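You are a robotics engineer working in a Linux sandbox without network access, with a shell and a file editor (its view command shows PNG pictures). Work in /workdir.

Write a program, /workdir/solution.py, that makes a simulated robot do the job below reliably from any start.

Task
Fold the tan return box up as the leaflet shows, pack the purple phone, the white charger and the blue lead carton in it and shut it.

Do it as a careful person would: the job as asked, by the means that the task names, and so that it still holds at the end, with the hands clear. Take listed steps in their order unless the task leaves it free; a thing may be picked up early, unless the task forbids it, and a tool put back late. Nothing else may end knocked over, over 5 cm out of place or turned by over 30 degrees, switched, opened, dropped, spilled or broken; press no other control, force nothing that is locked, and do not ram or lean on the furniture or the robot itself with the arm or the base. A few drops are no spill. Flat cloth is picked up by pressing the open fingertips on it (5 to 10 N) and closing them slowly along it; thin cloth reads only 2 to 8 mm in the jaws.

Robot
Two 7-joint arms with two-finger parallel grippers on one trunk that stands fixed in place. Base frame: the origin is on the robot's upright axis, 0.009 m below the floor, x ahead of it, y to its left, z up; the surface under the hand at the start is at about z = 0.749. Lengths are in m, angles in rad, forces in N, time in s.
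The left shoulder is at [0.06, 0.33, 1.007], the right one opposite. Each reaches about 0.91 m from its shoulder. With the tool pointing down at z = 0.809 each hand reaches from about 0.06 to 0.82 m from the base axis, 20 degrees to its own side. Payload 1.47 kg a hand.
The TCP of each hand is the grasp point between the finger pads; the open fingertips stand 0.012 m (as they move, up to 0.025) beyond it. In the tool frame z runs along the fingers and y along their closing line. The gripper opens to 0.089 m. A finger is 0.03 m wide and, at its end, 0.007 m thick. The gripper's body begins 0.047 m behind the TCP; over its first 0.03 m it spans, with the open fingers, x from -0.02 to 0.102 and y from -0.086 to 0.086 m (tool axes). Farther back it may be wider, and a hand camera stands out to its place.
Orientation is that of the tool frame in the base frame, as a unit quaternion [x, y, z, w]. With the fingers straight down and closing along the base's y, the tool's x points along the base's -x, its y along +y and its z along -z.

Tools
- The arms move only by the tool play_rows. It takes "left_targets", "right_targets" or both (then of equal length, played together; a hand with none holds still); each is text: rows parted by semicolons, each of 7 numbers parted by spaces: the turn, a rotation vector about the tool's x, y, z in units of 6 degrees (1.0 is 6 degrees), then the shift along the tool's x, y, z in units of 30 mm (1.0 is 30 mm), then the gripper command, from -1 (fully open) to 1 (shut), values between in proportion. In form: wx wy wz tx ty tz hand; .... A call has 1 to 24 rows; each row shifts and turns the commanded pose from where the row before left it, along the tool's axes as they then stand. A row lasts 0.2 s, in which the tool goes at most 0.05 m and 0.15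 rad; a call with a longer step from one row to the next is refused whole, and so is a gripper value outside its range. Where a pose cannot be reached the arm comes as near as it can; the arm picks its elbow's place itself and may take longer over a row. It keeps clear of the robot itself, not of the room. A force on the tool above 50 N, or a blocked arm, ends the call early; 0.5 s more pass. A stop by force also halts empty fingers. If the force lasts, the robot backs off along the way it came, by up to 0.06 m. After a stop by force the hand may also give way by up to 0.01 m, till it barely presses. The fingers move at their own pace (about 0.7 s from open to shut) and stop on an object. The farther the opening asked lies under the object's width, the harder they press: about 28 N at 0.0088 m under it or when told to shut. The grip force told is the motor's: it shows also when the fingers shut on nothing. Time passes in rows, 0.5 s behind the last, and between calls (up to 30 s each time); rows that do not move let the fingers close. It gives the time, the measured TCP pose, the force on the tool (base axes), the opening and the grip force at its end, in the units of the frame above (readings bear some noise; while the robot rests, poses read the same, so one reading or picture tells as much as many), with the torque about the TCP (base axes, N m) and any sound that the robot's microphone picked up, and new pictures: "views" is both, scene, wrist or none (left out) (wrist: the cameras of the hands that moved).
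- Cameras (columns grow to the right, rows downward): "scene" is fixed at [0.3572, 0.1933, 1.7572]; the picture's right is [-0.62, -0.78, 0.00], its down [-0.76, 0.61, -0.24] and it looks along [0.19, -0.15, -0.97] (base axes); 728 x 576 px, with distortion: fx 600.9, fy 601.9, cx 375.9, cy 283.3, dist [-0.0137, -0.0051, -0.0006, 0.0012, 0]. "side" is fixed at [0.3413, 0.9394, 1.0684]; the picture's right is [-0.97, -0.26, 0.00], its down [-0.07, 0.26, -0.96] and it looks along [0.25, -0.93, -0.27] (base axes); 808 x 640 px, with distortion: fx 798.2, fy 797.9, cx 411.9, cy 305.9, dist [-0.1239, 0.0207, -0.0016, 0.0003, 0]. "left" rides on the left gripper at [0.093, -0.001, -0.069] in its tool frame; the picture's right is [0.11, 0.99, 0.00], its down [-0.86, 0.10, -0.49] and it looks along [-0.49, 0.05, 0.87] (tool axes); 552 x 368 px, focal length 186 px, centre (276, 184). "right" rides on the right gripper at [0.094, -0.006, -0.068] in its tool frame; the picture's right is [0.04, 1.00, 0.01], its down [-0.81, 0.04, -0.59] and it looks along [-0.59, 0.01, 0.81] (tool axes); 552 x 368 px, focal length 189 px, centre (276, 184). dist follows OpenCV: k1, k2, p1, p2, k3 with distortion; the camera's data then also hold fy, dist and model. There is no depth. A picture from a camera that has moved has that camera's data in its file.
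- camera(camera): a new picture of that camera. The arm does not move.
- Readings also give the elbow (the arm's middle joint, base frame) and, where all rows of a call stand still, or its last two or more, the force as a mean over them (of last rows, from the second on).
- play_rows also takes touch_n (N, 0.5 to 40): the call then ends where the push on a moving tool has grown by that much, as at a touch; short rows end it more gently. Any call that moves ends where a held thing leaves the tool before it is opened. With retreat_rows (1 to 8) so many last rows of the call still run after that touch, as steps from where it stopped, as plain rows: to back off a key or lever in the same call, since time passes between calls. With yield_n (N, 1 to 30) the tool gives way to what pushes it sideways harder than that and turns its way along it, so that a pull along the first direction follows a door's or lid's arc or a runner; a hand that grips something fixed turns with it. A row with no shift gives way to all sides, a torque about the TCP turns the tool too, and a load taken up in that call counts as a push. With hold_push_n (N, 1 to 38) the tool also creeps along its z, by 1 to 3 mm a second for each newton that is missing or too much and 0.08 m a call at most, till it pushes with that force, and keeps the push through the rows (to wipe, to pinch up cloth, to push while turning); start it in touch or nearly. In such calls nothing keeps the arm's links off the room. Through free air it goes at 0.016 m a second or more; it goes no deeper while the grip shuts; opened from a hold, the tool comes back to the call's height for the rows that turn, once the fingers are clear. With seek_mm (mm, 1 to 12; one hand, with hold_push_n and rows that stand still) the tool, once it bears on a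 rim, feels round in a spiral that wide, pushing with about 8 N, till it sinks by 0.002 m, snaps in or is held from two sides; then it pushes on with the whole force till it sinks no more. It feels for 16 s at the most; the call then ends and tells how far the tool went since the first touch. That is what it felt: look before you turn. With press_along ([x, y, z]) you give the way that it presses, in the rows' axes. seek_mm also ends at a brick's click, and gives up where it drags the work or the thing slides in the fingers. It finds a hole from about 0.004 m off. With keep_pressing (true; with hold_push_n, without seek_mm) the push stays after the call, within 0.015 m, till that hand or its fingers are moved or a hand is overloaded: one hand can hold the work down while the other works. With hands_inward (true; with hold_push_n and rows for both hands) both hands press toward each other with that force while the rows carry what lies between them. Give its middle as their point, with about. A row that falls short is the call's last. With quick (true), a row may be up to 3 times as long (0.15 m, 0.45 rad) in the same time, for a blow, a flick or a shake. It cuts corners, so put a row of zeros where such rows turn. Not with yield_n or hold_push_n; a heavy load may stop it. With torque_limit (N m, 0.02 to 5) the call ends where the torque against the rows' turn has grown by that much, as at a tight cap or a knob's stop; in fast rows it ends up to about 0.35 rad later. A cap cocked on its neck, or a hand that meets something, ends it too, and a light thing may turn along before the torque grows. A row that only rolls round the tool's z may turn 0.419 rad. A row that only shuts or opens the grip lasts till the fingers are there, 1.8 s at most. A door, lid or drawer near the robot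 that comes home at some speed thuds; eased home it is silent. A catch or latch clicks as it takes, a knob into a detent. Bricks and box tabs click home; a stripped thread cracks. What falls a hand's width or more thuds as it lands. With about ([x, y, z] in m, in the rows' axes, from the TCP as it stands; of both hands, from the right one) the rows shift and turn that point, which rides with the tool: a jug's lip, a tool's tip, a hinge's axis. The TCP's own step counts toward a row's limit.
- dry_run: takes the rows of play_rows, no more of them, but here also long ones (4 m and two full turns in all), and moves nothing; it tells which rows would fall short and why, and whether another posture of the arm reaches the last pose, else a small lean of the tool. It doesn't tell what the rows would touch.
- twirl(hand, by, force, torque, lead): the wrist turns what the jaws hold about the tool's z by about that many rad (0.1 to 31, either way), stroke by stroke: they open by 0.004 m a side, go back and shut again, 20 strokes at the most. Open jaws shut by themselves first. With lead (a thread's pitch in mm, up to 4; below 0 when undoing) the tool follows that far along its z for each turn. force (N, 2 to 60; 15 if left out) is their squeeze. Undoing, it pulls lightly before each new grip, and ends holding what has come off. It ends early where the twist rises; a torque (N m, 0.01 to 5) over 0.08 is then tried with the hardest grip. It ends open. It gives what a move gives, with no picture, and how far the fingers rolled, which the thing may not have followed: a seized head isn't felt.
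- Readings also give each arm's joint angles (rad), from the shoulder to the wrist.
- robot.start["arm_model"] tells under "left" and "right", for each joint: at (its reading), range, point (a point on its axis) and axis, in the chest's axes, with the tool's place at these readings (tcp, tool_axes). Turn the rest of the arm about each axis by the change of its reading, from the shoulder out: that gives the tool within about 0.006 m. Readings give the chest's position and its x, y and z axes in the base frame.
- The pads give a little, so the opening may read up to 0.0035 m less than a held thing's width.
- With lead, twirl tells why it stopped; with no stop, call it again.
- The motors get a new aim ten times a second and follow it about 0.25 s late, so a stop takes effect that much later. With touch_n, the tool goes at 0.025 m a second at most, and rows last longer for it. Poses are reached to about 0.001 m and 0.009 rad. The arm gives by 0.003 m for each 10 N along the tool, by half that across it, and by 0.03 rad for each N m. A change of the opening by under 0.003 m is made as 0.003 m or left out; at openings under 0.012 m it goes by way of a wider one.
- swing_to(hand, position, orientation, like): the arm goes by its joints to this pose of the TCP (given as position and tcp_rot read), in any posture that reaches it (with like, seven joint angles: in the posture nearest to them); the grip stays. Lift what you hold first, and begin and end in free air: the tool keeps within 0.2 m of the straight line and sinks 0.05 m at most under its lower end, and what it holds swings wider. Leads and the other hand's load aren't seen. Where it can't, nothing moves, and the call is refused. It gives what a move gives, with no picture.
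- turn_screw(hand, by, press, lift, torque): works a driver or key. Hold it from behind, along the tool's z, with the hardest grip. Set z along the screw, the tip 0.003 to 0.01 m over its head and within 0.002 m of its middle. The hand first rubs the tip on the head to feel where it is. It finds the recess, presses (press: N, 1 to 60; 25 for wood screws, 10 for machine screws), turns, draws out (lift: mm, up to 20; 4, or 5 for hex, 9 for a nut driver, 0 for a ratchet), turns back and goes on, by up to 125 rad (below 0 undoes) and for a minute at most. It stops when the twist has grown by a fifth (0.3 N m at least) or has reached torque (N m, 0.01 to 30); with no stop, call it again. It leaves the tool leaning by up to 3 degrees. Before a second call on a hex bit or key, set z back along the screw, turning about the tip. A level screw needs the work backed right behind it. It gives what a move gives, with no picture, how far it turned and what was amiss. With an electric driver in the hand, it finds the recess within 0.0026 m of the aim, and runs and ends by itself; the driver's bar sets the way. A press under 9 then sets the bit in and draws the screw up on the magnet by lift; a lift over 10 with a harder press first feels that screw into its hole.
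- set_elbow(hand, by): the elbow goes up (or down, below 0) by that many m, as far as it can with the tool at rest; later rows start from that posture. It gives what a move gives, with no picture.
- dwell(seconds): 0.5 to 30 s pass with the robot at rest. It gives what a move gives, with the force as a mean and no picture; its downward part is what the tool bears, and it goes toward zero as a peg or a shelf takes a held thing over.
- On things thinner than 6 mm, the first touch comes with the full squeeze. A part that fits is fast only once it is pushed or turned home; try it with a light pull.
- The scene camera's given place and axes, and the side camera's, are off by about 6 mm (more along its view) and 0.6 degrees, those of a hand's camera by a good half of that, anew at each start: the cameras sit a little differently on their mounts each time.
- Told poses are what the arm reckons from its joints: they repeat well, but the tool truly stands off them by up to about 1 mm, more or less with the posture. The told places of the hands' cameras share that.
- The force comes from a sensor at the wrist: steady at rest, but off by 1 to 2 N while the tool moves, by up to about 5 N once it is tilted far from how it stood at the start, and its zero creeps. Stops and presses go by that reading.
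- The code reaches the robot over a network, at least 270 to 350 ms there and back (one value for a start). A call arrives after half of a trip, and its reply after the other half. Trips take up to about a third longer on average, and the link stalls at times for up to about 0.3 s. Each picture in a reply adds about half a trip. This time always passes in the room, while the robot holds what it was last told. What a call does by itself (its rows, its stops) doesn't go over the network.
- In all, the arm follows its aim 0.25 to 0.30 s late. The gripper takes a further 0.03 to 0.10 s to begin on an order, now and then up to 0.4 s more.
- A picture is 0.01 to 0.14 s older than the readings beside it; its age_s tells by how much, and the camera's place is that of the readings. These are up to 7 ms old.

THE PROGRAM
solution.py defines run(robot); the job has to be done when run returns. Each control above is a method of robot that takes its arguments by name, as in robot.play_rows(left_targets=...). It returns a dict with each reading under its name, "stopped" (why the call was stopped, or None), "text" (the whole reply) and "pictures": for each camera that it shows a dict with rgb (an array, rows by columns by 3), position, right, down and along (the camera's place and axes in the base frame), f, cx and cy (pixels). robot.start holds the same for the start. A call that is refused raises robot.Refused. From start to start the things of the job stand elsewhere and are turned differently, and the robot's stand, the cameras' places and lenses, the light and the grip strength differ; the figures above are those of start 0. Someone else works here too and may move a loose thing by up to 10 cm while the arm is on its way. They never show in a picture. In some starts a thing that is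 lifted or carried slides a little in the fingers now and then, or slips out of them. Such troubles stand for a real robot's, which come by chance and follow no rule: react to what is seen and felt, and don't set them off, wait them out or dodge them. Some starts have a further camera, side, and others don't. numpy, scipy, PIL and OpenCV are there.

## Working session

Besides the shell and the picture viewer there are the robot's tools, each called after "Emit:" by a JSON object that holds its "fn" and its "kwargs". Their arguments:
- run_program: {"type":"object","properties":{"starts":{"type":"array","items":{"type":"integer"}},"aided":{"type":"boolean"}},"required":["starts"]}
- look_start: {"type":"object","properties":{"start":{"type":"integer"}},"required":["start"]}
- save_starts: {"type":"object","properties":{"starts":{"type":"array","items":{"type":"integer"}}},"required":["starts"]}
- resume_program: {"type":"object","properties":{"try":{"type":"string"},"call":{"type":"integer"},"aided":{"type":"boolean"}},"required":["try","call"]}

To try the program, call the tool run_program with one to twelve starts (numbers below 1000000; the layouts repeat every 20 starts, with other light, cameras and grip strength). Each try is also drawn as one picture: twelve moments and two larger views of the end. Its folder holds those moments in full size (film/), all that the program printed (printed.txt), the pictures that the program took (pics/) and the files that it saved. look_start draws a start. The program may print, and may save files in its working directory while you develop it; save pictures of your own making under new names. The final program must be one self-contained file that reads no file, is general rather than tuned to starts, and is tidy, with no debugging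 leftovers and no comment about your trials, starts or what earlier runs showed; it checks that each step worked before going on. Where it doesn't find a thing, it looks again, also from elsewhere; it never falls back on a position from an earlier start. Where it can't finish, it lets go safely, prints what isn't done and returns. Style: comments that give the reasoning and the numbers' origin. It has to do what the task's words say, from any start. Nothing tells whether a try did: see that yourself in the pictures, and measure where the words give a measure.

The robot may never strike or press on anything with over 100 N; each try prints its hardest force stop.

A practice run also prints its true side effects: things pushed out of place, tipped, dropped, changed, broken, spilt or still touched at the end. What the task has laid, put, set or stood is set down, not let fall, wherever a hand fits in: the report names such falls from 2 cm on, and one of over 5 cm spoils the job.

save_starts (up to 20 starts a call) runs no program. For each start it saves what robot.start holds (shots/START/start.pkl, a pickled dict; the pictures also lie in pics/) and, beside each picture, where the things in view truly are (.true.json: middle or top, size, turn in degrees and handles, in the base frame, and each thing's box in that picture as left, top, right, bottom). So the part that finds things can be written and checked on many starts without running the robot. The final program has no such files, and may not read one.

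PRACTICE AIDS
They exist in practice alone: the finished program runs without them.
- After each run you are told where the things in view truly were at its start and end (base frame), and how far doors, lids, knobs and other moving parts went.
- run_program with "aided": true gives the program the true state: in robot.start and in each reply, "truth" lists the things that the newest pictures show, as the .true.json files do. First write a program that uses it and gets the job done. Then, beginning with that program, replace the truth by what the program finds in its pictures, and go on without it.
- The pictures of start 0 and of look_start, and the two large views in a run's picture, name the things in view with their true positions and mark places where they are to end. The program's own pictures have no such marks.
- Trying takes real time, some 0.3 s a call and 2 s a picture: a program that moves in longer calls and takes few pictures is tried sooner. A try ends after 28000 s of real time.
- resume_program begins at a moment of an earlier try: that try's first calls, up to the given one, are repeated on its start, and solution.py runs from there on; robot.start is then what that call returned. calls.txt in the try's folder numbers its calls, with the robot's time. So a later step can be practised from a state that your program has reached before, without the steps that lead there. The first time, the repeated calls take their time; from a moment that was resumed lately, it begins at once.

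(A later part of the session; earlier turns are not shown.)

```bash
cd /workdir && cat dev/prim.py && cat dev/e2.py
```

```text
Z=A(0,0,1)
def hold(b,h,u,v,cam,lean,to,g=0,F=28,z=2.8,high=70):
    R=down(cam,lean,to); at=A(13*np.sign(np.round(-R[2,0],3)),5*np.sign(np.round(-R[2,1],3)),0)
    b.do(h,b.W((u,v,high),R,g,at),b.W((u,v,8),R,g,at),b.W((u,v,z),R,g,at,4),b.W((u,v,z),R,g,at,4,F=(0,0,-F)))
def unhold(b,h,high=70):
    p,R=b.pose(h); b.do(h,(p,R,b.g[h],A(0,0,0),6,None),(p+6*Z,R,b.g[h],A(0,0,0),6,None),(p+high*Z,R,b.g[h],A(0,0,0),40,None))
class Pinch:
    "one finger presses d inside the hinge, the other takes the panel's edge round"
    def __init__(s,b,h,hinge,out,L,cam,d=35,P=18,top=20,z=0,name=None):
        s.__dict__.update(locals()); s.e=A(cs(out),sn(out),0); s.C=A(*hinge,z+4.3)-s.e*(d+5)
        s.sg=np.sign(down(cam)[:,1]@s.e)
    def up(s,a,l):
        "how far up the pad the edge is, and the gap"
        X=A(s.L*cs(a)+1.4*sn(a)+s.d+5,s.L*sn(a)-1.4*cs(a)-2.9); g=X@A(cs(l),sn(l))-5
        if a>90+l: g=((s.d+5)*sn(a)+2.9*cs(a)+1.4-1.5*cs(a-l))/sn(a-l)-5
        return X@A(-sn(l),cs(l))+1.5,g
    def geo(s,a,k=0):
        ls=np.arange(-6,s.top+.01,.05); l=ls[np.argmin([abs(s.up(a,l)[0]-k) for l in ls])] if a<90 else s.top
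        return l,s.up(a,l)[1]
    def W(s,l,g,P=None,under=0,up=0,step=40,side=0):
        P=s.P if P is None else P
        w=s.b.W(s.C+up*Z,down(s.cam,-l,s.out),g,(0,-s.sg*(g/2+5),-1.5),step,F=-P*Z+s.e*side); return w[:2]+(g-under,)+w[3:]
    def grip(s,g): return s.b.rel(s.h,(0,0,0),g)
    def land(s,high=70,clear=4,bias=.3):
        l,g=s.geo(0); g+=clear; l-=bias; b=s.b
        w=s.W(l,g,0,step=3); mid=w[0]+w[1]@(A(0,0,reach(g))-w[3]); spread=s.P*(g/2-9.2)/(reach(g)+29.4)/6
        b.do(s.h,s.W(l,g,0,up=high),s.W(l,g,0,up=6),w,(mid,w[1],g,A(0,0,reach(g)),3,-9*Z))
    def st(s,t):
        b=s.b;h=s.h;T=b.T; ax=np.cross(Z,s.e)
        print(f'[{b.n}] {t}',b.tip(h),'F',b.F(h),'gap %.1f/%.1f'%(1000*b.o[h+'_finger_gap'],b.g[h]),'Tq %.2f'%(-ax@b.Q.T@A(*b.o[h+'_wrist_torque'])),'grip',b.o[h+'_gripper_force'],s.name,T[s.name]['now'] if s.name in T and T[s.name]['k']==b.k else '?',b.Q.T@(A(*T['box']['centre'])*1000-b.O),T['box']['yaw'])
class Arc:
    "the inner pad of one finger takes a raised edge round"
    def __init__(s,b,h,hinge,out,L,cam,T=4.5,N=6,g=44,lean=8,name=None):
        s.__dict__.update(locals()); s.e=A(cs(out),sn(out),0); s.hinge=A(*hinge,1.4)
        s.at=A(0,g/2*np.sign(down(cam)[:,1]@s.e),0)
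    st=Pinch.st
    def P(s,a,step=8,T=None,N=None):
        rad=s.e*cs(a)+Z*sn(a); tan=-s.e*sn(a)+Z*cs(a); R=down(s.cam,np.interp(a,[50,110],[s.lean,0]),s.out)
        N=np.interp(a,[25,55],[s.N,0]) if N is None else N; T=s.T if T is None else T
        k=np.interp(a,[40,80],[s.k,8])
        p=s.hinge+s.L*rad-1.4*tan+k*(R[:,2] if a<85 else -rad)
        return s.b.W(p,R,s.g,s.at,step,F=-N*rad+T*tan)
    def approach(s,a0,high=70):
        b=s.b; p=s.hinge*A(1,1,0)+s.e*(s.L+6); R=down(s.cam,s.lean,s.out); W=lambda p,st,F=None:b.W(p,R,s.g,s.at,st,F); s.k=min(8,s.L*sn(a0)-1)
        return [W(p+high*Z,40),W(p+8*Z,40),W(p+1*Z,4),s.P(a0,3,T=0)]

def wait(b,t): b.take(b.r.dwell(seconds=t)); b.n+=1
def fold(b,h,name,hinge,out,L,cam,to,T=4.5):
    f=Pinch(b,h,hinge,out,L,cam,name=name); f.land(); l0,g0=f.geo(0); un=6
    at=lambda a,k,g:(lambda l,gg:f.W(l,gg,under=gg-g))(*f.geo(a,k))
    b.do(h,f.grip(g0-un)); f.st('shut')
    b.do(h,*[at(a,0,g0-un-3.5*(a>10)) for a in (2,6,11,16,21,26,31,31,31,31,31,31,31,31)]); f.st('31')
    b.do(h,at(22,0,g0-un-3.5),at(15,0,g0-un),f.W(2,g0+8,0),f.W(0,g0+8,0,up=6)); f.st('off')
    f=Arc(b,h,hinge,out,L,cam,name=name,T=T)
    b.do(h,*f.approach(10)[1:],*[f.P(a) for a in np.linspace(15,to,14)]); wait(b,3); f.st('over')
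    b.do(h,*[f.P(a,T=0) for a in np.linspace(to,75,7)]); b.do(h,b.rel(h,(0,0,45))); f.st('free')
def ear(b,h,su,sv,cam,to=155,z=17,r=33,lean=0):
    R=down(cam,lean,215); piv=A(su*97,sv*70.8,z)
    def P(a,off=0,up=0,step=10):
        d=A(-su*sn(a),sv*cs(a),0); n=A(su*cs(a),sv*sn(a),0)
        return b.W(piv+r*d+n*(1.4+off)+A(su*6.5*np.clip((90-a)/20,-1,1),sv*14,0)+up*Z,R,0,step=step)
    name={1:'right',-1:'left'}[su]+{1:' back',-1:' front'}[sv]+' ear'
    b.do(h,P(0,46,45,40),P(0,46,0,20),*[P(a) for a in np.linspace(0,to,9)]); wait(b,2.5); print(name,b.T.get(name,{}).get('now'),b.F(h))
    b.do(h,P(120),P(90,3),P(90,3,45,20)); print('   free',b.T.get(name,{}).get('now'))
def chain(a,be,r,off=1.4):
    "point r along the inner wall, on its outer face"
    d=lambda x:A(0,-cs(x),sn(x)); n=A(0,-sn(a+be),-cs(a+be))
    return A(0,-74.1,1.4)+38.1*d(a)+6.7*d(a+be/2)+r*d(a+be)+off*n,n
def fst(b,h,t):
    g=lambda n:'%.0f'%b.T[n]['now'] if n in b.T and b.T[n]['k']==b.k else '?'
    print(f'[{b.n}] {t}',b.tip(h),'F',b.F(h),'gap %.1f/%.1f'%(1000*b.o[h+'_finger_gap'],b.g[h]),'grip',b.o[h+'_gripper_force'],'ABC',g('front wall'),g('wall top'),g('inner wall'),'S',g('left side'),g('right side'),'E',g('left front ear'),g('right front ear'),(b.Q.T@(A(*b.T['box']['centre'])*1000-b.O))[:2],b.T['box']['yaw'])
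def front1(b,h,cam):
    st=lambda t:fst(b,h,t)
    pinch(b,h,(0,-115.5),-90,39.7,cam,20,st=st,strokes=2); sg=np.sign(-down(cam)[1,1]); e=A(0,-1,0)
    def W(p,lean,g,step=10,F=None): return b.W(p,down(cam,lean,-90),g,(0,sg*g/2,0),step,F)
    o=[W((0,-162,8),7,44),W((0,-162,.8),7,44,4),W((0,-154,.8),7,44,3)]
    for a,be,k,lean,g,N in ((2,18,5,8,44,3),(10,26,5,12,44,3),(25,28,6,15,44,2),(40,28,6,15,44,1),(55,28,7,15,34,0),(70,28,8,12,24,0)):
        p,n=chain(a,be,36.3); o.append(W(p+k*down(cam,lean,-90)[:,2],lean,g,F=-2.5*n-N*e))
    b.do(h,*o); st('70'); assert b.T['front wall']['now']>30
    o=[]
    for a,be in ((82,28),(90,30),(90,50),(90,70),(90,90),(90,105),(90,120),(90,132)):
        p,n=chain(a,be,28); o.append(W(p,5,24,F=-n*(2.5 if be<40 else 6) if be<100 else -8*Z))
        if be in(30,90,132): b.do(h,*o); o=[]; st(be)
    b.cam('right'); wait(b,3); st('held')
    b.do(h,*[W(chain(a,be,28,3)[0],5,24) for a,be in ((90,110),(85,85),(70,70),(50,65),(42,60))]); st('free')
def front2(b,h,cam):
    st=lambda t:fst(b,h,t); sg=np.sign(-down(cam)[1,1])
    def W(p,lean,g,step=10,F=None): return b.W(p,down(cam,lean,-90),g,(0,sg*g/2,0),step,F)
    wall=lambda a,r:A(0,-74.1,1.4)+r*A(0,-cs(a),sn(a))+1.4*A(0,-sn(a),-cs(a))
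    b.do(h,W((0,-115,85),20,70,30),W((0,-115,45),44,70,20),W(wall(35,32),44,70),*[W(wall(a,32),44,70,F=5*A(0,sn(a),cs(a))) for a in (55,70,89)]); st('wall'); b.cam('right')
    F=A(0,6,0)
    b.do(h,*[W(wall(89,32),44,g,F=F) for g in (61,52,43,34,34)]); st('34')
    b.do(h,W(wall(89,32),8,34,F=F)); st('upright'); b.cam('right')
    for z,g in ((23,28),(18,22),(15,16),(14,10)):
        b.do(h,W((0,-75.5,z),4 if g>20 else 0,g,3,F=F*(g>20))); st(g)
    b.do(h,b.rel(h,(0,0,0),0)); st('shut'); b.cam('right')


def pinch(b,h,hinge,out,L,cam,rise=19,P=26,st=print,strokes=1):
    e=A(cs(out),sn(out),0); sg=np.sign(down(cam)[:,1]@e)
    def W(z,g,under=0,P=P,up=0,back=0,step=40,both=False,N=0):
        a=np.arcsin((z+k0)/L)/D
        E=A(*hinge,z)+e*(L*cs(a)+1.4*sn(a)+back); l=np.arcsin((z-2.8)/(g+5))/D-.3*(z==0); R=down(cam,-l,out)
        y=0 if both else -(g/2+5)
        w=b.W(E+R[:,1]*sg*(y-g/2)+up*Z,R,g,(0,sg*y,0),step,F=-P*Z-N*e); return w[:2]+(g-under,)+w[3:]
    for i in range(strokes):
        k0=3.5*i
        b.do(h,*[W(0,80,0,0,70,4)][i:],W(0,80,0,0,6,4),W(0,80,0,0,0,4,3),W(0,80,0,10,0,4,3,True))
        b.do(h,b.rel(h,(0,0,0),70)); st('shut')
        o=[W(1.2,76.5,6.5)]+[W(rise*f,73-3.3*k,6.3,N=3) for k,f in enumerate((.25,.55,.8,1))]
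        b.do(h,*o); st('top'); wait(b,3); st('held')
        if b.o[h+'_gripper_force']<8: raise RuntimeError('lost')
        b.do(h,W(rise*.65,65,5,20),W(rise*.4,67,3,10),W(5,76,0,0,0,4),W(0,80,0,0,8,5)); st('off')

def pinch2(b,h,hinge,out,L,cam,to=56,P=24,st=print,g0=87,side=5,show=25):
    e=A(cs(out),sn(out),0); sg=np.sign(down(cam)[:,1]@e); E0=A(*hinge,0)+e*L
    def land(g,up=0,P=0,step=40,back=4):
        R=down(cam,np.arcsin(2.8/(g+5))/D+.3,out)
        return b.W(E0+e*back-R[:,1]*sg*g/2+up*Z,R,g,step=step,F=-P*Z)
    b.do(h,land(g0,70),land(g0,6),land(g0,0,0,3),land(g0,0,10,3))
    b.do(h,b.rel(h,(0,0,0),g0-10)); st('shut')
    d=1000*b.o[h+'_finger_gap']+1.5-L+5; C=A(*hinge,2.8)-e*d
    def W(a,cmd,P=P,side=side):
        X=A(d+L*cs(a)+1.4*sn(a),L*sn(a)-2.8); g=np.hypot(*X)-5; l=np.arctan2(X[1],X[0])/D
        w=b.W(C,down(cam,-l,out),g,(0,-sg*(g/2+5),0),F=-P*Z+side*e*min(1,a/20)); return w[:2]+(cmd,)+w[3:]
    cmd=lambda a:g0-10-3.1*np.searchsorted([5,30,45,60],a)
    o=[W(1.7,g0-10)]
    for a in [a for a in (7,15,22,28,34,40,45,50,55) if a<to]:
        o.append(W(a,cmd(a)))
        if a>show: b.do(h,*o); o=[]; st(a)
    wait(b,3); st('held')
    b.do(h,W(a*.7,cmd(a*.7)+3.1,16,3),W(a*.45,g0-4,6,0),land(g0,12,back=2)); st('off')
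def ch(a,B,C,r,off=1.4):
    d=lambda x:A(0,-cs(x),sn(x)); n=A(0,-sn(a+B+C),-cs(a+B+C))
    return A(0,-74.1,1.4)+38.1*d(a)+6.7*d(a+B)+r*d(a+B+C)+off*n,n
def front0(b,h,cam):
    st=lambda t:fst(b,h,t); sg=np.sign(-down(cam)[1,1]); e=A(0,-1,0)
    def W(p,lean,step=10,F=None,g=44): return b.W(p,down(cam,lean,-90),g,(0,sg*g/2,0),step,F)
    b.do(h,W((0,-161,70),2,40),W((0,-161,6),2,40),W((0,-161,0),2,3,-3*Z)); st('land')
    o=[W((0,-155.2,0),2,3,-3*Z)]+[W((0,-155.2,0),2,3,-3*Z-12*e)]*3
    for a,be,lean,N in ((1,1,2,10),(3,6,3,10),(4,14,5,10),(5,24,7,9),(6,34,8,8),(10,42,8,7),(18,45,8,6),(28,45,8,6)):
        p,n=chain(a,be,36.3); o.append(W(p,lean,F=N*A(0,cs(a),-sn(a))))
    b.do(h,*o); wait(b,2); st('first'); assert b.T['front wall']['now']>20
    o=[W(chain(25,10,36.3)[0],8),W(chain(14,0,40)[0],8),W((0,-158,8),8)]
    for a,be,k,lean,N in ((16,10,12,10,3),(28,16,12,12,3),(42,16,12,10,2),(56,16,13,6,0)):
        p,n=chain(a,be,36.3); o.append(W(p+k*down(cam,lean,-90)[:,2],lean,F=-n*2.5-N*e))
    for a,be,r,lean,g in ((70,16,22,3,44),(76,16,20,0,36),(76,16,20,0,27),(76,16,20,0,18),(76,14,20,0,12)):
        p,n=chain(a,be,r); o.append(W(p,lean,F=-n*2.5,g=g))
    G=lambda a,B,C,g=0,step=10:b.W(ch(a,B,C,0,0)[0],down(cam,a+B+C-90,90),g,(0,0,20),step)
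    b.do(h,*o,G(76,7,7,12)); st('up'); b.do(h,b.rel(h,(0,0,0),0)); st('grip'); b.cam('right')
    b.do(h,*[G(a,12,C) for a,C in ((65,18),(52,34),(39,50),(26,66))]); st('half')
    b.do(h,*[G(a,12,C) for a,C in ((13,83),(1,99))]); st('down'); b.cam('right'); wait(b,2); st('held')
    b.do(h,G(15,8,75),G(30,3,62)); st('back')
    b.do(h,b.rel(h,(0,0,0),24)); st('open'); b.do(h,b.rel(h,(0,3,28))); st('free'); b.cam('right')
def roll(b,h,cam):
    st=lambda t:fst(b,h,t); sg=np.sign(-down(cam)[1,1])
    def W(a,B,C,lean,F=0,off=0,up=0,step=10):
        back=a+B+C>180+lean; p,n=ch(a,B,C,31-13*back,1.4+off)
        return b.W(p+up*Z,down(cam,lean,-90),0,(0,sg*6.5*(1 if back else -1),0),step,F=-F*(n if a+B+C<180 else Z))
    b.do(h,W(26,1,54,0,0,14,22),W(26,1,54,0,0,14,22),W(26,1,54,0,0,14),W(26,1,54,0),W(42,5,66,0,2),W(58,7,74,0,3),W(74,9,80,3,4),W(88,9,80,10,4)); st('up'); b.cam('right')
    b.do(h,W(88,14,96,22,6)); st('110')
    b.do(h,W(88,26,98,33,7),W(88,38,98,36,9)); st('136'); b.cam('right')
    b.do(h,W(88,48,98,36,9)); st('146'); b.cam('right'); wait(b,2); st('held')
    b.do(h,W(88,30,85,36,3),W(80,24,68,36),W(62,20,56,36,0,4),W(50,20,54,36,0,10)); st('free'); b.cam('right')
def brace(b,h,F):
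    "add a force to what the hand already applies"
    p,R=b.cmd[h]; at=A(0,0,reach(b.g[h])); return (p+R@at,R,b.g[h],at,40,b.Q@A(*F))
def fold2(b,h,name,hinge,out,L,cam,to,T=20,N=14,holder=None):
    e=A(cs(out),sn(out),0); sg=np.sign(down(cam)[:,1]@e); H0=A(*hinge,1.4)
    def st(t): print(f'[{b.n}] {t}',b.tip(h),'F',b.F(h),'gap %.1f'%(1000*b.o[h+'_finger_gap']),name,b.T[name]['now'] if name in b.T and b.T[name]['k']==b.k else '?',(b.Q.T@(A(*b.T['box']['centre'])*1000-b.O))[:2],b.T['box']['yaw'],'H',b.F(holder))
    def W(p,lean,step=10,F=None,g=44): return b.W(p,down(cam,lean,out),g,(0,sg*g/2,0),step,F)
    rad=lambda a:e*cs(a)+Z*sn(a); tan=lambda a:Z*cs(a)-e*sn(a); P=lambda a,r=L:H0+r*rad(a)-1.4*tan(a)
    pinch(b,h,hinge,out,L,cam,st=st); b.cam(h)
    b.do(h,W(P(0,L+5)+8*Z,8),W(P(0,L+5)+Z,8,4))
    o=[W(P(a)+min(8,L*sn(a)-1)*down(cam,l,out)[:,2],l,F=-n*rad(a)+t*tan(a)) for a,l,n,t in ((10,8,7,0),(17,8,7,3),(26,10,6,4.5),(38,10,3,4.5),(52,8,0,4.5),(66,6,0,4.5),(80,3,0,4.5))]
    o+=[W(P(a,L-8),0,F=5*tan(a)) for a in np.arange(95,to+1,(to-95)/np.ceil((to-95)/15))]
    b.do(h,*o); wait(b,1); st(to)
    b.do(h,*[W(P(a,L-8),0) for a in np.linspace(to-10,to*.45,6)],W(P(to*.45,L-8)+30*Z,0,20)); st('free')
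def over(b,h,name,hinge,out,L,cam,a0,steps,a1=80,t=2,lean=0):
    e=A(cs(out),sn(out),0); sg=np.sign(down(cam)[:,1]@e); H0=A(*hinge,1.4)
    rad=lambda a:e*cs(a)+Z*sn(a); tan=lambda a:Z*cs(a)-e*sn(a); P=lambda a,r=L:H0+r*rad(a)-1.4*tan(a)
    S=lambda a,f,off=0,up=0,step=10:b.W((P(a,L-6) if a>90 else P(a)-6*Z)+off*e+up*Z,down(cam,lean,-90),0,(0,-sg*6.5,0),step,f*tan(a))
    o=[S(a0,0,8,40,40),S(a0,0,8),S(a0,0),S(90,3)]
    for a,f in steps:
        b.do(h,*o,S(a,f)); o=[]; b.st(a)
    wait(b,t); b.st('held')
    b.do(h,*[S(x,0) for x in np.linspace(a-8,a1,5)],S(a1,0,6),S(a1,0,6,40,20)); b.st('free')
def front2(b,h,cam):
    st=lambda t:fst(b,h,t); sg=np.sign(-down(cam)[1,1])
    def W(p,lean,g,step=10,F=None): return b.W(p,down(cam,lean,-90),g,(0,sg*g/2,0),step,F)
    wall=lambda a,r,off=0:A(0,-74.1,1.4)+r*A(0,-cs(a),sn(a))+(1.4+off)*A(0,-sn(a),-cs(a))
    b.do(h,W((0,-120,70),38,0,20),W((0,-125,60),38,60,20),W((0,-125,60),38,60,20),W(wall(40,36,4),38,60,15),*[W(wall(a,35),38,60,F=3*A(0,sn(a),cs(a))) for a in (55,72,89)]); st('wall'); b.cam('right')
    F=A(0,4,0)
    b.do(h,*[W(wall(89,35),38,g,F=F) for g in (52,44,36,30,30)]); st('30')
    b.do(h,W(wall(89,35),3,30,F=F)); st('upright'); b.cam('right')
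    for z,g in ((28,24),(22,18),(18,13),(18,8)):
        b.do(h,W((0,-75.5,z),2 if g>20 else 0,g,3,F=F*.5)); st(g)
    b.cam('right')
    for k in range(3): b.do(h,b.rel(h,(0,0,-4),step=2)); st('down')
    b.do(h,b.rel(h,(0,0,0),16)); st('open'); b.cam('right')
def frontup(b,h,cam):
    st=lambda t:fst(b,h,t); sg=np.sign(-down(cam)[1,1]); e=A(0,-1,0)
    def W(p,lean,step=10,F=None,g=44): return b.W(p,down(cam,lean,-90),g,(0,sg*g/2,0),step,F)
    o=[W(chain(25,10,36.3)[0],8),W(chain(14,0,40)[0],8),W((0,-158,8),8)]
    for a,be,k,lean,N in ((16,10,12,10,3),(28,16,12,12,3),(42,16,12,10,2),(56,16,13,6,0)):
        p,n=chain(a,be,36.3); o.append(W(p+k*down(cam,lean,-90)[:,2],lean,F=-n*2.5-N*e))
    for a,B,C in ((70,8,8),(82,8,8),(91,15,9),(91,35,10),(91,55,10)):
        p,n=ch(a,B,C,24); o.append(W(p,3,F=-n*(2.5 if B<10 else 6)))
    b.do(h,*o); wait(b,2); st('up'); b.cam('right')
    b.do(h,*[W(ch(a,B,C,24,off)[0],3) for a,B,C,off in ((88,45,5,1.4),(75,38,3,1.4),(60,33,0,1.4),(48,28,0,5))]); st('back')
    b.do(h,b.rel(h,(0,-5,30))); st('free')
def roll(b,h,cam):
    st=lambda t:fst(b,h,t); sg=np.sign(-down(cam)[1,1])
    def W(a,B,C,lean,F=0,off=0,up=0,step=10,r=30,dn=0):
        back=a+B+C>180+lean; p,n=ch(a,B,C,r-13*back,1.4+off)
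        return b.W(p+up*Z,down(cam,lean,-90),0,(0,sg*6.5*(1 if back else -1),0),step,F=-F*n-dn*Z)
    b.do(h,W(48,28,0,0,0,10,22),W(48,28,0,0,0,10,22),W(48,28,0,0,0,10,22),W(48,28,0,0,0,10),W(48,28,0,0),W(65,35,4,0,2),W(80,42,6,0,3),W(91,50,8,0,5),W(91,70,10,0,6,r=33)); st('up'); b.cam('right')
    for B,C,lean,r in ((92,12,0,37),(97,30,0,38),(97,48,0,39),(96,62,-6,39),(94,75,-12,39),(92,86,-18,39)):
        b.do(h,W(91,B,C,lean,7.5,r=r,dn=2,step=4)); st((B,C))
    b.cam('right'); wait(b,2); st('held')
    b.do(h,W(91,92,88,-18,14,r=39,dn=2)); st('hard'); b.cam('right')
    b.do(h,W(91,92,86,-18,0,r=39),W(91,88,75,-12,0,r=39)); st('ease'); b.cam('right')
def front2(b,h,cam):
    st=lambda t:fst(b,h,t); sg=np.sign(-down(cam)[1,1])
    def W(p,lean,g,step=10,F=None): return b.W(p,down(cam,lean,-90),g,(0,sg*g/2,0),step,F)
    wall=lambda a,r,off=0:A(0,-74.1,1.4)+r*A(0,-cs(a),sn(a))+(1.4+off)*A(0,-sn(a),-cs(a))
    b.do(h,W((0,-120,70),38,0,20),W((0,-125,60),38,60,20),W((0,-125,60),38,60,20),W(wall(40,34,4),38,60,15),*[W(wall(a,32),38,60,F=3*A(0,sn(a),cs(a))) for a in (55,72,89)]); st('wall'); b.cam('right')
    F=A(0,4,0)
    b.do(h,*[W(wall(89,32),38,g,F=F) for g in (52,44,38,34,34)]); st('34')
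    b.do(h,W(wall(89,32),0,34,F=F-4*Z)); st('upright'); b.cam('right')
    for z in (22,12,4):
        b.do(h,W((0,-77,z),0,34,3,F=-8*Z)); st(z)
    b.cam('right')
    b.do(h,W((0,-76,5),0,34)); st('relax')
    for g in (26,18,12,0):
        w=W((0,-75.5,5),0,max(g+5,10)); b.do(h,w[:2]+(g,)+w[3:],w[:2]+(g,)+w[3:]); st(g)
    b.cam('right'); wait(b,2); st('held')
    b.do(h,b.rel(h,(0,0,0),24)); st('open'); b.cam('right')
def swing(b,h,w):
    q,Q,g,at,_,_=w; p=(q-Q@at)/1000; s={'left':-1,'right':1}[h]; az=np.arctan2(p[1]+s*.33,p[0]-.06); cam=split(h,Q)[0]-360*(s<0)
    b.take(b.r.swing_to(hand=h,position=list(p),orientation=list(Rot.from_matrix(Q).as_quat()),like=[s*az,.5,0,1.5,0,1.1,s*(az-cam*D)])); b.n+=1
    b.cmd[h]=(p*1000,Q); print('swing',h,b.o[h+'_joint angles'],b.o[h+'_elbow'],b.pose(h)[0]-p*1000,b.o['stopped'],b.o['time_s'])
def fold3(b,h,name,hinge,out,L,cam,to,holder=None):
    e=A(cs(out),sn(out),0); sg=np.sign(down(cam)[:,1]@e); H0=A(*hinge,1.4)
    def st(t): print(f'[{b.n}] {t}',b.tip(h),'F',b.F(h),'gap %.1f'%(1000*b.o[h+'_finger_gap']),name,b.T[name]['now'] if name in b.T and b.T[name]['k']==b.k else '?',(b.Q.T@(A(*b.T['box']['centre'])*1000-b.O))[:2],b.T['box']['yaw'],'H',b.F(holder))
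    def W(p,lean,step=10,F=None,g=44): return b.W(p,down(cam,lean,out),g,(0,sg*g/2,0),step,F)
    rad=lambda a:e*cs(a)+Z*sn(a); tan=lambda a:Z*cs(a)-e*sn(a); P=lambda a,r=L:H0+r*rad(a)-1.4*tan(a)
    b.do(h,W(P(0,L+6)+60*Z,2,40),W(P(0,L+6)+6*Z,2,40),W(P(0,L+6),2,3,-3*Z)); b.cam(h); st('land')
    o=[W(P(0),2,3,-3*Z)]+[W(P(0),2,3,-3*Z-12*e)]*3
    o+=[W(P(a)+k*down(cam,l,out)[:,2],l,F=-n*rad(a)+t*tan(a)) for a,k,l,n,t in ((2,0,2,12,1),(6,0,3,12,3),(12,0,4,12,6),(20,0,5,11,6),(30,0,6,9,6),(42,1,6,5,6),(54,3,6,0,6),(66,6,5,0,6),(80,7,3,0,6))]
    o+=[W(P(a,L-7),0,F=7*tan(a)) for a in (93,to)]
    b.do(h,*o); wait(b,2); st(to)
    b.do(h,*[W(P(a,L-7),0) for a in np.linspace(to-10,to*.45,5)],W(P(40)+40*Z,0,20)); st('free')
def lidup(b,h,cam):
    sg=np.sign(down(cam)[1,1]); Y=A(0,1,0)
    def W(p,lean,step=10,F=None,g=60): return b.W(p,down(cam,lean,90),g,(0,sg*g/2,0),step,F)
    rad=lambda a:Y*cs(a)+Z*sn(a); tan=lambda a:Z*cs(a)-Y*sn(a); P=lambda a,r=175.8:A(0,74.1,1.4)+r*rad(a)+1.4*Y
    b.do(h,W((0,275,50),0,40),W((0,275,3),0,15),W((0,256,3),0,5,-3*Y)); b.st('flap')
    o=[W(P(a)-k*Z+d*Y,0,F=-3*Y+1.3*tan(a)) for a,k,d in ((5,0,4),(12,0,2),(20,0,0),(30,1,0),(40,3,0))]
    b.do(h,*o); b.st(40); b.cam(h)
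    b.do(h,*[W(P(a)-k*Z,0,15,F=1.3*tan(a)) for a,k in ((52,6),(64,10),(76,14),(88,16),(100,18))]); b.st(90); wait(b,2)
    b.do(h,*[W(P(a)-16*Z,0,25) for a in (88,76,64,52,42)]); b.do(h,b.rel(h,(0,0,60))); b.st('free')
def lidup(b,h,cam):
    Y=A(0,1,0); R=down(cam)
    rad=lambda a:Y*cs(a)+Z*sn(a); P=lambda a:A(0,74.1,1.4)+175.8*rad(a)+7*Z
    b.do(h,b.W(P(0)+45*Z+6*Y,R,44),b.W(P(0)+6*Y,R,44,step=15),b.W(P(0),R,30),b.W(P(0),R,18),b.W(P(0),R,8)); b.do(h,b.rel(h,(0,0,0),0)); b.st('grip')
    b.do(h,*[b.W(P(a),R,0,step=15,F=4*rad(a)) for a in (0,10,20,30,40,50)]); b.st(50)
    b.do(h,*[b.W(P(a),R,0,step=15,F=4*rad(a)) for a in (60,70,80,90,99)]); b.st(90); wait(b,2)
    b.do(h,*[b.W(P(a),R,0,step=15) for a in (85,70,55,42)]); wait(b,2); b.st('back'); b.do(h,b.rel(h,(0,0,0),30)); b.do(h,b.rel(h,(0,0,40))); b.st('free')
def lidup(b,h,cam):
    Y=A(0,1,0); R=down(cam); sg=np.sign(R[1,1])
    rad=lambda a:Y*cs(a)+Z*sn(a); P=lambda a:A(0,74.1,1.4)+175.8*rad(a)
    G=lambda a,g=0,lean=0,d=0*Z,F=None,step=15:b.W(P(a)+d,down(cam,lean,-90),g,(0,0,7),step,F)
    O=lambda a,k,lean,step=15:b.W(P(a)+1.4*Y,down(cam,lean,-90),64,(0,sg*32,-k),step)
    b.do(h,G(0,44,0,45*Z+6*Y,step=40),G(0,44,0,6*Y),G(0,30),G(0,18),G(0,8)); b.do(h,b.rel(h,(0,0,0),0)); b.st('grip')
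    b.do(h,*[G(a,0,l,F=4*rad(a)) for a,l in ((0,0),(10,0),(20,0),(30,0),(40,6),(50,14),(60,22))]); b.st(60)
    b.do(h,O(60,-7,22),O(60,-7,22),O(60,-7,22),O(60,4,18,6),O(62,14,0,6)); b.st('slid')
    b.do(h,*[O(a,16,0) for a in (72,82,91,99)]); b.st(90); wait(b,2)
    b.do(h,*[O(a,16,0,25) for a in (85,70,55,44)]); b.st('back'); b.do(h,b.rel(h,(0,4,60))); b.st('free')
def pack(b,h,name,c,az,w,z,to,taz):
    c=b.Q.T@(A(*c)-b.O); R=down(az); W=b.W; g=w+16; yaw=np.arctan2(b.Q[1,0],b.Q[0,0])/D; R=down(az-yaw)
    b.do(h,W((*c[:2],110),R,g),W((*c[:2],6+z),R,g,step=20)); F0=b.F(h); b.do(h,b.rel(h,(0,0,0),max(w-4,0))); b.st('grip'); g=b.g[h]; print('grip',b.o[h+'_gripper_force'])
    b.do(h,W((*c[:2],75+z),R,g,step=20)); print('weight',b.F(h)-F0); R=down(taz)
    b.do(h,W((*to,75+z),R,g),W((*to,10+z),R,g,step=20),W((*to,2.8+z),R,g,step=3)); b.st('down')
def lidup(b,h,cam,a0=0):
    Y=A(0,1,0); R=down(cam); sg=np.sign(R[1,1])
    rad=lambda a:Y*cs(a)+Z*sn(a); P=lambda a:A(0,74.1,1.4)+175.8*rad(a)
    G=lambda a,g=0,lean=0,d=0*Z,F=None,step=15:b.W(P(a)+d,down(cam,lean,-90),g,(0,0,7),step,F)
    b.do(h,G(a0,44,0,45*Z+6*Y,step=40),G(a0,44,0,6*Y),G(a0,30),G(a0,18),G(a0,8)); b.do(h,b.rel(h,(0,0,0),0)); b.st('grip')
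    b.do(h,*[G(a,0,l,F=4*rad(a),step=25) for a,l in ((a0,0),(20,0),(35,0),(50,0),(65,0),(80,0),(90,0),(98,0))]); b.st(90); wait(b,2)
    b.do(h,*[G(a,0,l,step=25) for a,l in ((85,0),(70,0),(55,10),(42,25),(32,42))]); wait(b,2); b.st('rebent')
    b.do(h,*[G(a,0,l,step=25) for a,l in ((40,25),(48,12))]); wait(b,2); b.st('back'); b.do(h,b.rel(h,(0,0,0),30)); b.do(h,b.rel(h,(0,0,40))); b.st('free')
def wings(b,lean=32,s=95,r=20):
    def P(su,bw,lid,w,dv=0,F=0,out=0,up=0,step=15):
        a=bw+lid; n=A(0,-sn(a),cs(a)); p=A(0,74.1+dv,1.4)+38*A(0,cs(bw),sn(bw))+s*A(0,cs(a),sn(a))+r*sn(w)*n+A(su*(91+r*cs(w)+out),0,up)
        R=down(270 if su>0 else -90,lean,90-90*su); at=A(15*np.sign(R[1,0]),-6*su*np.sign(R[0,1]),0)
        return b.W(p,R,0,at,step,A(-su*F,0,0))
    def go(*L): b.go([P(1,*a) for a in L],[P(-1,*a) for a in L])
    go((48,0,57,0,0,30,50,40)); go((48,0,57,0,0,30),(48,0,57,0,0,4),(48,0,78,0,4,0,0,4),(48,0,100,0,8,0,0,4)); b.st('squeezed'); b.cam('scene','side')
    go((62,0,100,0,8),(76,4,100,-1,8),(90,10,100,-5,8)); b.st('up')
    go((90,25,100,-11,8),(90,40,100,-17,8)); b.st(40); b.cam('scene','side')
    go((90,52,100,-21,8,0,0,8)); b.st(52)
    go((90,64,100,-24,8,0,0,8)); b.st(64)
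    go((90,64,90,-24,0,0,0,5),(90,64,80,-24,0,20,0,5)); b.cam('scene','side'); wait(b,2); b.st('free')
def wings(b,lean=27,s=95,r=21):
    def P(su,bw,lid,w,dv=0,F=0,out=0,up=0,step=15):
        a=bw+lid; n=A(0,-sn(a),cs(a)); p=A(0,74.1+dv,1.4)+38*A(0,cs(bw),sn(bw))+s*A(0,cs(a),sn(a))+r*sn(w)*n+A(su*(91+r*cs(w)+out),0,up)
        R=down(345 if su>0 else -165,lean,90-90*su); at=A(-15,-6*np.sign(R[1,1]),0)
        return b.W(p,R,0,at,step,A(-su*F,0,0))
    def go(*L): b.go([P(1,*a) for a in L],[P(-1,*a) for a in L])
    go((30,0,57,0,0,35,100,40),(30,0,57,0,0,35,0,25)); b.cam('left','right')
    go((30,0,57),(45,0,57),(60,0,57),(70,3,57)); b.st('carried')
    go((70,3,78,0,4,0,0,4),(70,3,100,0,8,0,0,4)); b.st('squeezed'); b.cam('left','right')
    go((80,6,100,-1,8),(90,10,100,-5,8)); b.st('up')
    go((90,25,100,-11,8),(90,40,100,-17,8)); b.st(40); b.cam('left','right')
    go((90,52,100,-21,8,0,0,8)); b.st(52)
    go((90,64,100,-24,8,0,0,8)); b.st(64)
    go((90,64,90,-24,0,0,0,5),(90,64,80,-24,0,20,0,5)); b.cam('left','right'); wait(b,2); b.st('free')
def run(robot):
    b=Bot(robot); b.cam('scene'); b.tframe(749); wings(b)
```

View /workdir/start0/pics/000_scene.png

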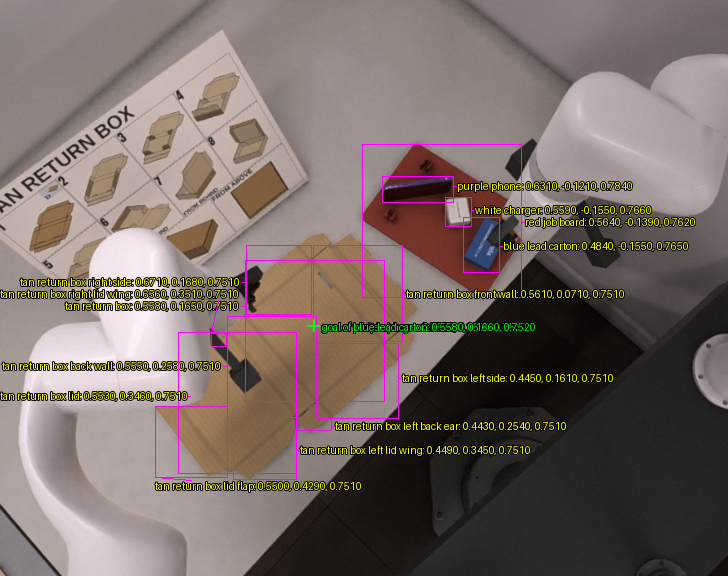

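```bash
cd /workdir && ./p | tail -30; ls runs/048_start0 runs/048_start0/pics runs/048_start0/film; cat v; cat shots/0/pics/000_scene.true.json | head -c 5000
```

```text
runs/048_start0/
frame [513.  97. 749.] 75.16
[5] carried t=541.1 l:[116.5  99.7 126.1] F[ 1.   0.1 -0.7] g0.0 r:[-118.1   98.3  126. ] F[-0.6  1.2 -0.3] g0.0 BW=69 IW=94 LBE=90 LLW=57 LS=91 LID=3 LF=46 RBE=88 RLW=60 RS=88 WT=85 | box [ 0.3 -1.   2. ] 75.0 0 
[6] squeezed t=543.1 l:[ 99.5  96.3 126.7] F[6.  1.1 1. ] g0.0 r:[-100.8   95.   127.2] F[-5.   0.   0.2] g0.0 BW=68 IW=94 LBE=90 LLW=100 LS=91 LID=3 LF=46 RBE=88 RLW=101 RS=88 WT=85 | box [-2.4 -2.7  2. ] 75.0 0 
[9] up t=545.9 l:[ 99.4  34.2 122.4] F[ 4.3 -0.4  0.5] g0.0 r:[-99.3  32.6 124.4] F[-3.8  1.8  1.6] g0.0 BW=75 IW=94 LBE=90 LLW=102 LS=91 LID=7 LF=46 RBE=88 RLW=100 RS=88 WT=85 | box [ -1.7 -36.6   2. ] 75.0 0 
[10] 40 t=548.7 l:[ 96.4 -17.3  92.8] F[ 0.8  0.1 -0.6] g0.0 r:[-98.9 -18.3  93. ] F[-0.1  0.6  0. ] g0.0 BW=39 FW=89 IW=94 LBE=90 LLW=58 LS=91 RBE=89 RLW=59 RS=88 WT=85 | box [ -2.4 -37.9   2. ] 75.0 0 
[13] 52 t=551.2 l:[ 95.4 -31.9  74.8] F[ 0.6  0.3 -0.5] g0.0 r:[-98.3 -33.2  75.8] F[-0.1  0.7  0.3] g0.0 BW=39 FW=89 IW=94 LBE=90 LLW=58 LS=91 RBE=89 RLW=59 RS=88 WT=85 | box [ -2.4 -37.9   2. ] 75.0 0 
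[14] 64 t=553.6 l:[ 94.6 -41.3  55. ] F[ 0.9 -0.1 -0.1] g0.0 r:[-97.7 -42.8  57.1] F[-0.2  0.7  0.2] g0.0 BW=39 FW=89 IW=94 LBE=90 LLW=58 LS=91 RBE=89 RLW=59 RS=88 WT=85 | box [ -2.4 -37.9   2. ] 75.0 0 
[18] free t=559.9 l:[129.5 -41.8  55.5] F[ 0.6 -0.  -0.6] g0.0 r:[-130.1  -43.7   55.2] F[0.  0.7 0.2] g0.0 BW=39 FW=89 IW=94 LBE=90 LLW=58 LS=91 RBE=89 RLW=59 RS=88 WT=85 | box [ -2.4 -37.9   2. ] 75.0 0 
runs/048_start0:
calls.txt
film
film.png
log.pkl
pics
printed.txt
solution.py

runs/048_start0/film:
00_512s.png
01_512s.png
02_512s.png
03_532s.png
04_532s.png
05_532s.png
06_532s.png
07_532s.png
08_532s.png
09_560s.png
10_560s.png
11_560s.png

runs/048_start0/pics:
301_scene.json
301_scene.png
303_left.json
303_left.png
304_right.json
304_right.png
307_left.json
307_left.png
308_right.json
308_right.png
311_left.json
311_left.png
312_right.json
312_right.png
316_left.json
316_left.png
317_right.json
317_right.png
#!/usr/bin/env python3
"v run pattern [cols] [scale] [x0 y0 x1 y1]"
import sys,glob,cv2,numpy as np,re
a=sys.argv
d=sorted(glob.glob('/workdir/runs/*/'))[-1] if a[1]=='-' else glob.glob(f'/workdir/runs/{int(a[1]):03d}_*/')[0]
f=[x for x in sorted(glob.glob(d+'pics/*.png')+glob.glob(d+'*.png')+glob.glob(d+'film/*.png')) if re.search(a[2],x[len(d):]) and '/000_' not in x]
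cols=int(a[3]) if len(a)>3 else 3; sc=float(a[4]) if len(a)>4 else 1
ims=[]
for x in f:
    im=cv2.imread(x)
    if len(a)>5: x0,y0,x1,y1=map(int,a[5:9]); im=im[y0:y1,x0:x1]
    im=(255*(im/255.)**.75).astype(np.uint8)
    im=cv2.resize(im,None,fx=sc,fy=sc,interpolation=cv2.INTER_CUBIC if sc>1 else cv2.INTER_AREA); cv2.putText(im,x.split('/')[-1][:-4],(3,14),0,.5,(0,255,0),1); ims.append(im)
h=max(i.shape[0] for i in ims); w=max(i.shape[1] for i in ims); cols=min(cols,len(ims))
o=np.zeros((h*-(-len(ims)//cols),w*cols,3),np.uint8)
for k,i in enumerate(ims): o[k//cols*h:k//cols*h+i.shape[0],k%cols*w:k%cols*w+i.shape[1]]=i
cv2.imwrite('/workdir/dev/a.png',o); print(len(f),o.shape)
{"time_s": 0.0, "things": [{"name": "tan return box", "centre": [0.558, 0.165, 0.751], "size": [0.188, 0.148, 0.003], "yaw": 2.0, "tilt": 0, "foot_top_z": [0.749, 0.752], "box": [245, 260, 384, 401]}, {"name": "purple phone", "centre": [0.631, -0.121, 0.784], "size": [0.057, 0.122, 0.008], "yaw": 4.0, "tilt": 90, "foot_top_z": [0.755, 0.812], "box": [382, 176, 453, 202]}, {"name": "tan return box inside", "top": [0.558, 0.166, 0.752], "size": [0.161, 0.111], "yaw": 2.0}, {"name": "white charger", "centre": [0.559, -0.155, 0.766], "size": [0.046, 0.037, 0.022], "yaw": 148.0, "tilt": 0, "foot_top_z": [0.755, 0.777], "box": [445, 197, 471, 226]}, {"name": "blue lead carton", "centre": [0.484, -0.155, 0.765], "size": [0.082, 0.046, 0.019], "yaw": 112.0, "tilt": 0, "foot_top_z": [0.755, 0.774], "box": [463, 217, 499, 272]}, {"name": "tan return box back wall", "centre": [0.555, 0.258, 0.751], "moves": "turns", "axis": [1.0, 0.03, 0.0], "pivot": [0.556, 0.239, 0.751], "now": -0.0, "shut_open": [90.0, 0.0], "box": [227, 316, 316, 417]}, {"name": "tan return box right back ear", "centre": [0.668, 0.26, 0.751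], "handles": [[0.664, 0.276, 0.751]], "moves": "turns", "axis": [1.0, 0.03, 0.0], "pivot": [0.67, 0.238, 0.751], "now": 0.0, "shut_open": [90.0, 0.0]}, {"name": "tan return box lid", "centre": [0.553, 0.346, 0.751], "moves": "turns", "axis": [1.0, 0.03, 0.0], "pivot": [0.555, 0.277, 0.751], "now": 0.0, "shut_open": [90.0, 0.0], "box": [178, 332, 296, 473]}, {"name": "tan return box right lid wing", "centre": [0.656, 0.351, 0.751], "handles": [[0.664, 0.359, 0.751]], "moves": "turns", "axis": [0.03, -1.0, 0.0], "pivot": [0.642, 0.348, 0.751], "now": 0.0, "shut_open": [90.0, 0.0], "box": [211, 333, 226, 346]}, {"name": "tan return box right side", "centre": [0.671, 0.168, 0.751], "moves": "turns", "axis": [0.03, -1.0, 0.0], "pivot": [0.652, 0.167, 0.751], "now": 0.0, "shut_open": [90.0, 0.0], "box": [246, 245, 311, 314]}, {"name": "tan return box left back ear", "centre": [0.443, 0.254, 0.751], "handles": [[0.45, 0.27, 0.751]], "moves": "turns", "axis": [1.0, 0.03, 0.0], "pivot": [0.442, 0.232, 0.751], "now": 0.0, "shut_open": [90.0, 0.0], "box": [297, 401, 331, 430]}, {"name": "red job board", "centre": [0.564, -0.139, 0.762], "size": [0.177, 0.256, 0.026], "yaw": -74.0, "tilt": 0, "foot_top_z": [0.749, 0.775], "box": [362, 144, 521, 297]}, {"name": "tan return box left lid wing", "centre": [0.449, 0.345, 0.751], "handles": [[0.441, 0.353, 0.751]], "moves": "turns", "axis": [-0.03, 1.0, 0.0], "pivot": [0.463, 0.343, 0.751], "now": 0.0, "shut_open": [90.0, 0.0], "box": [233, 417, 296, 479]}, {"name": "tan return box lid flap", "centre": [0.55, 0.429, 0.751], "handles": [[0.55, 0.437, 0.751]], "moves": "turns", "axis": [1.0, 0.03, 0.0], "pivot": [0.551, 0.415, 0.751], "now": 0.0, "shut_open": [90.0, 0.0], "box": [155, 406, 227, 477]}, {"name": "tan return box left side", "centre":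 [0.445, 0.161, 0.751], "moves": "turns", "axis": [-0.03, 1.0, 0.0], "pivot": [0.464, 0.162, 0.751], "now": 0.0, "shut_open": [90.0, 0.0], "box": [317, 343, 398, 418]}, {"name": "tan return box front wall", "centre": [0.561, 0.071, 0.751], "moves": "turns", "axis": [-1.0, -0.03, 0.0], "pivot": [0.56, 0.09, 0.751], "now": -0.0, "shut_open": [90.0, 0.0], "box": [313, 245, 402, 341]}]}
```

```bash
cd /workdir && ls dev; python3 -c "
import cv2,glob
im=cv2.imread('shots/0/pics/000_scene.png')[20:310,0:330]
cv2.imwrite('dev/a.png',cv2.resize(im,None,fx=3,fy=3,interpolation=cv2.INTER_CUBIC))"; ls runs/001*/pics runs/002*/pics runs/003*/pics | head -60
```

```text
a.png
b.png
blank.png
common.py
comp.py
e1.py
e2.py
e3.py
geo.py
lib0.py
m.py
prim.py
rect.py
top.py
z.py
runs/002_start0/pics:
000_left.json
000_left.png
000_right.json
000_right.png
000_scene.json
000_scene.png
000_side.json
000_side.png
035_side.json
035_side.png
037_side.json
037_side.png
040_side.json
040_side.png
042_side.json
042_side.png
045_side.json
045_side.png
047_side.json
047_side.png
049_left.json
049_left.png

runs/003_start0/pics:
000_left.json
000_left.png
000_right.json
000_right.png
000_scene.json
000_scene.png
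000_side.json
000_side.png
004_side.json
004_side.png
023_side.json
023_side.png
024_right.json
024_right.png
029_side.json
029_side.pngls: cannot access 'runs/001*/pics': No such file or directory
```

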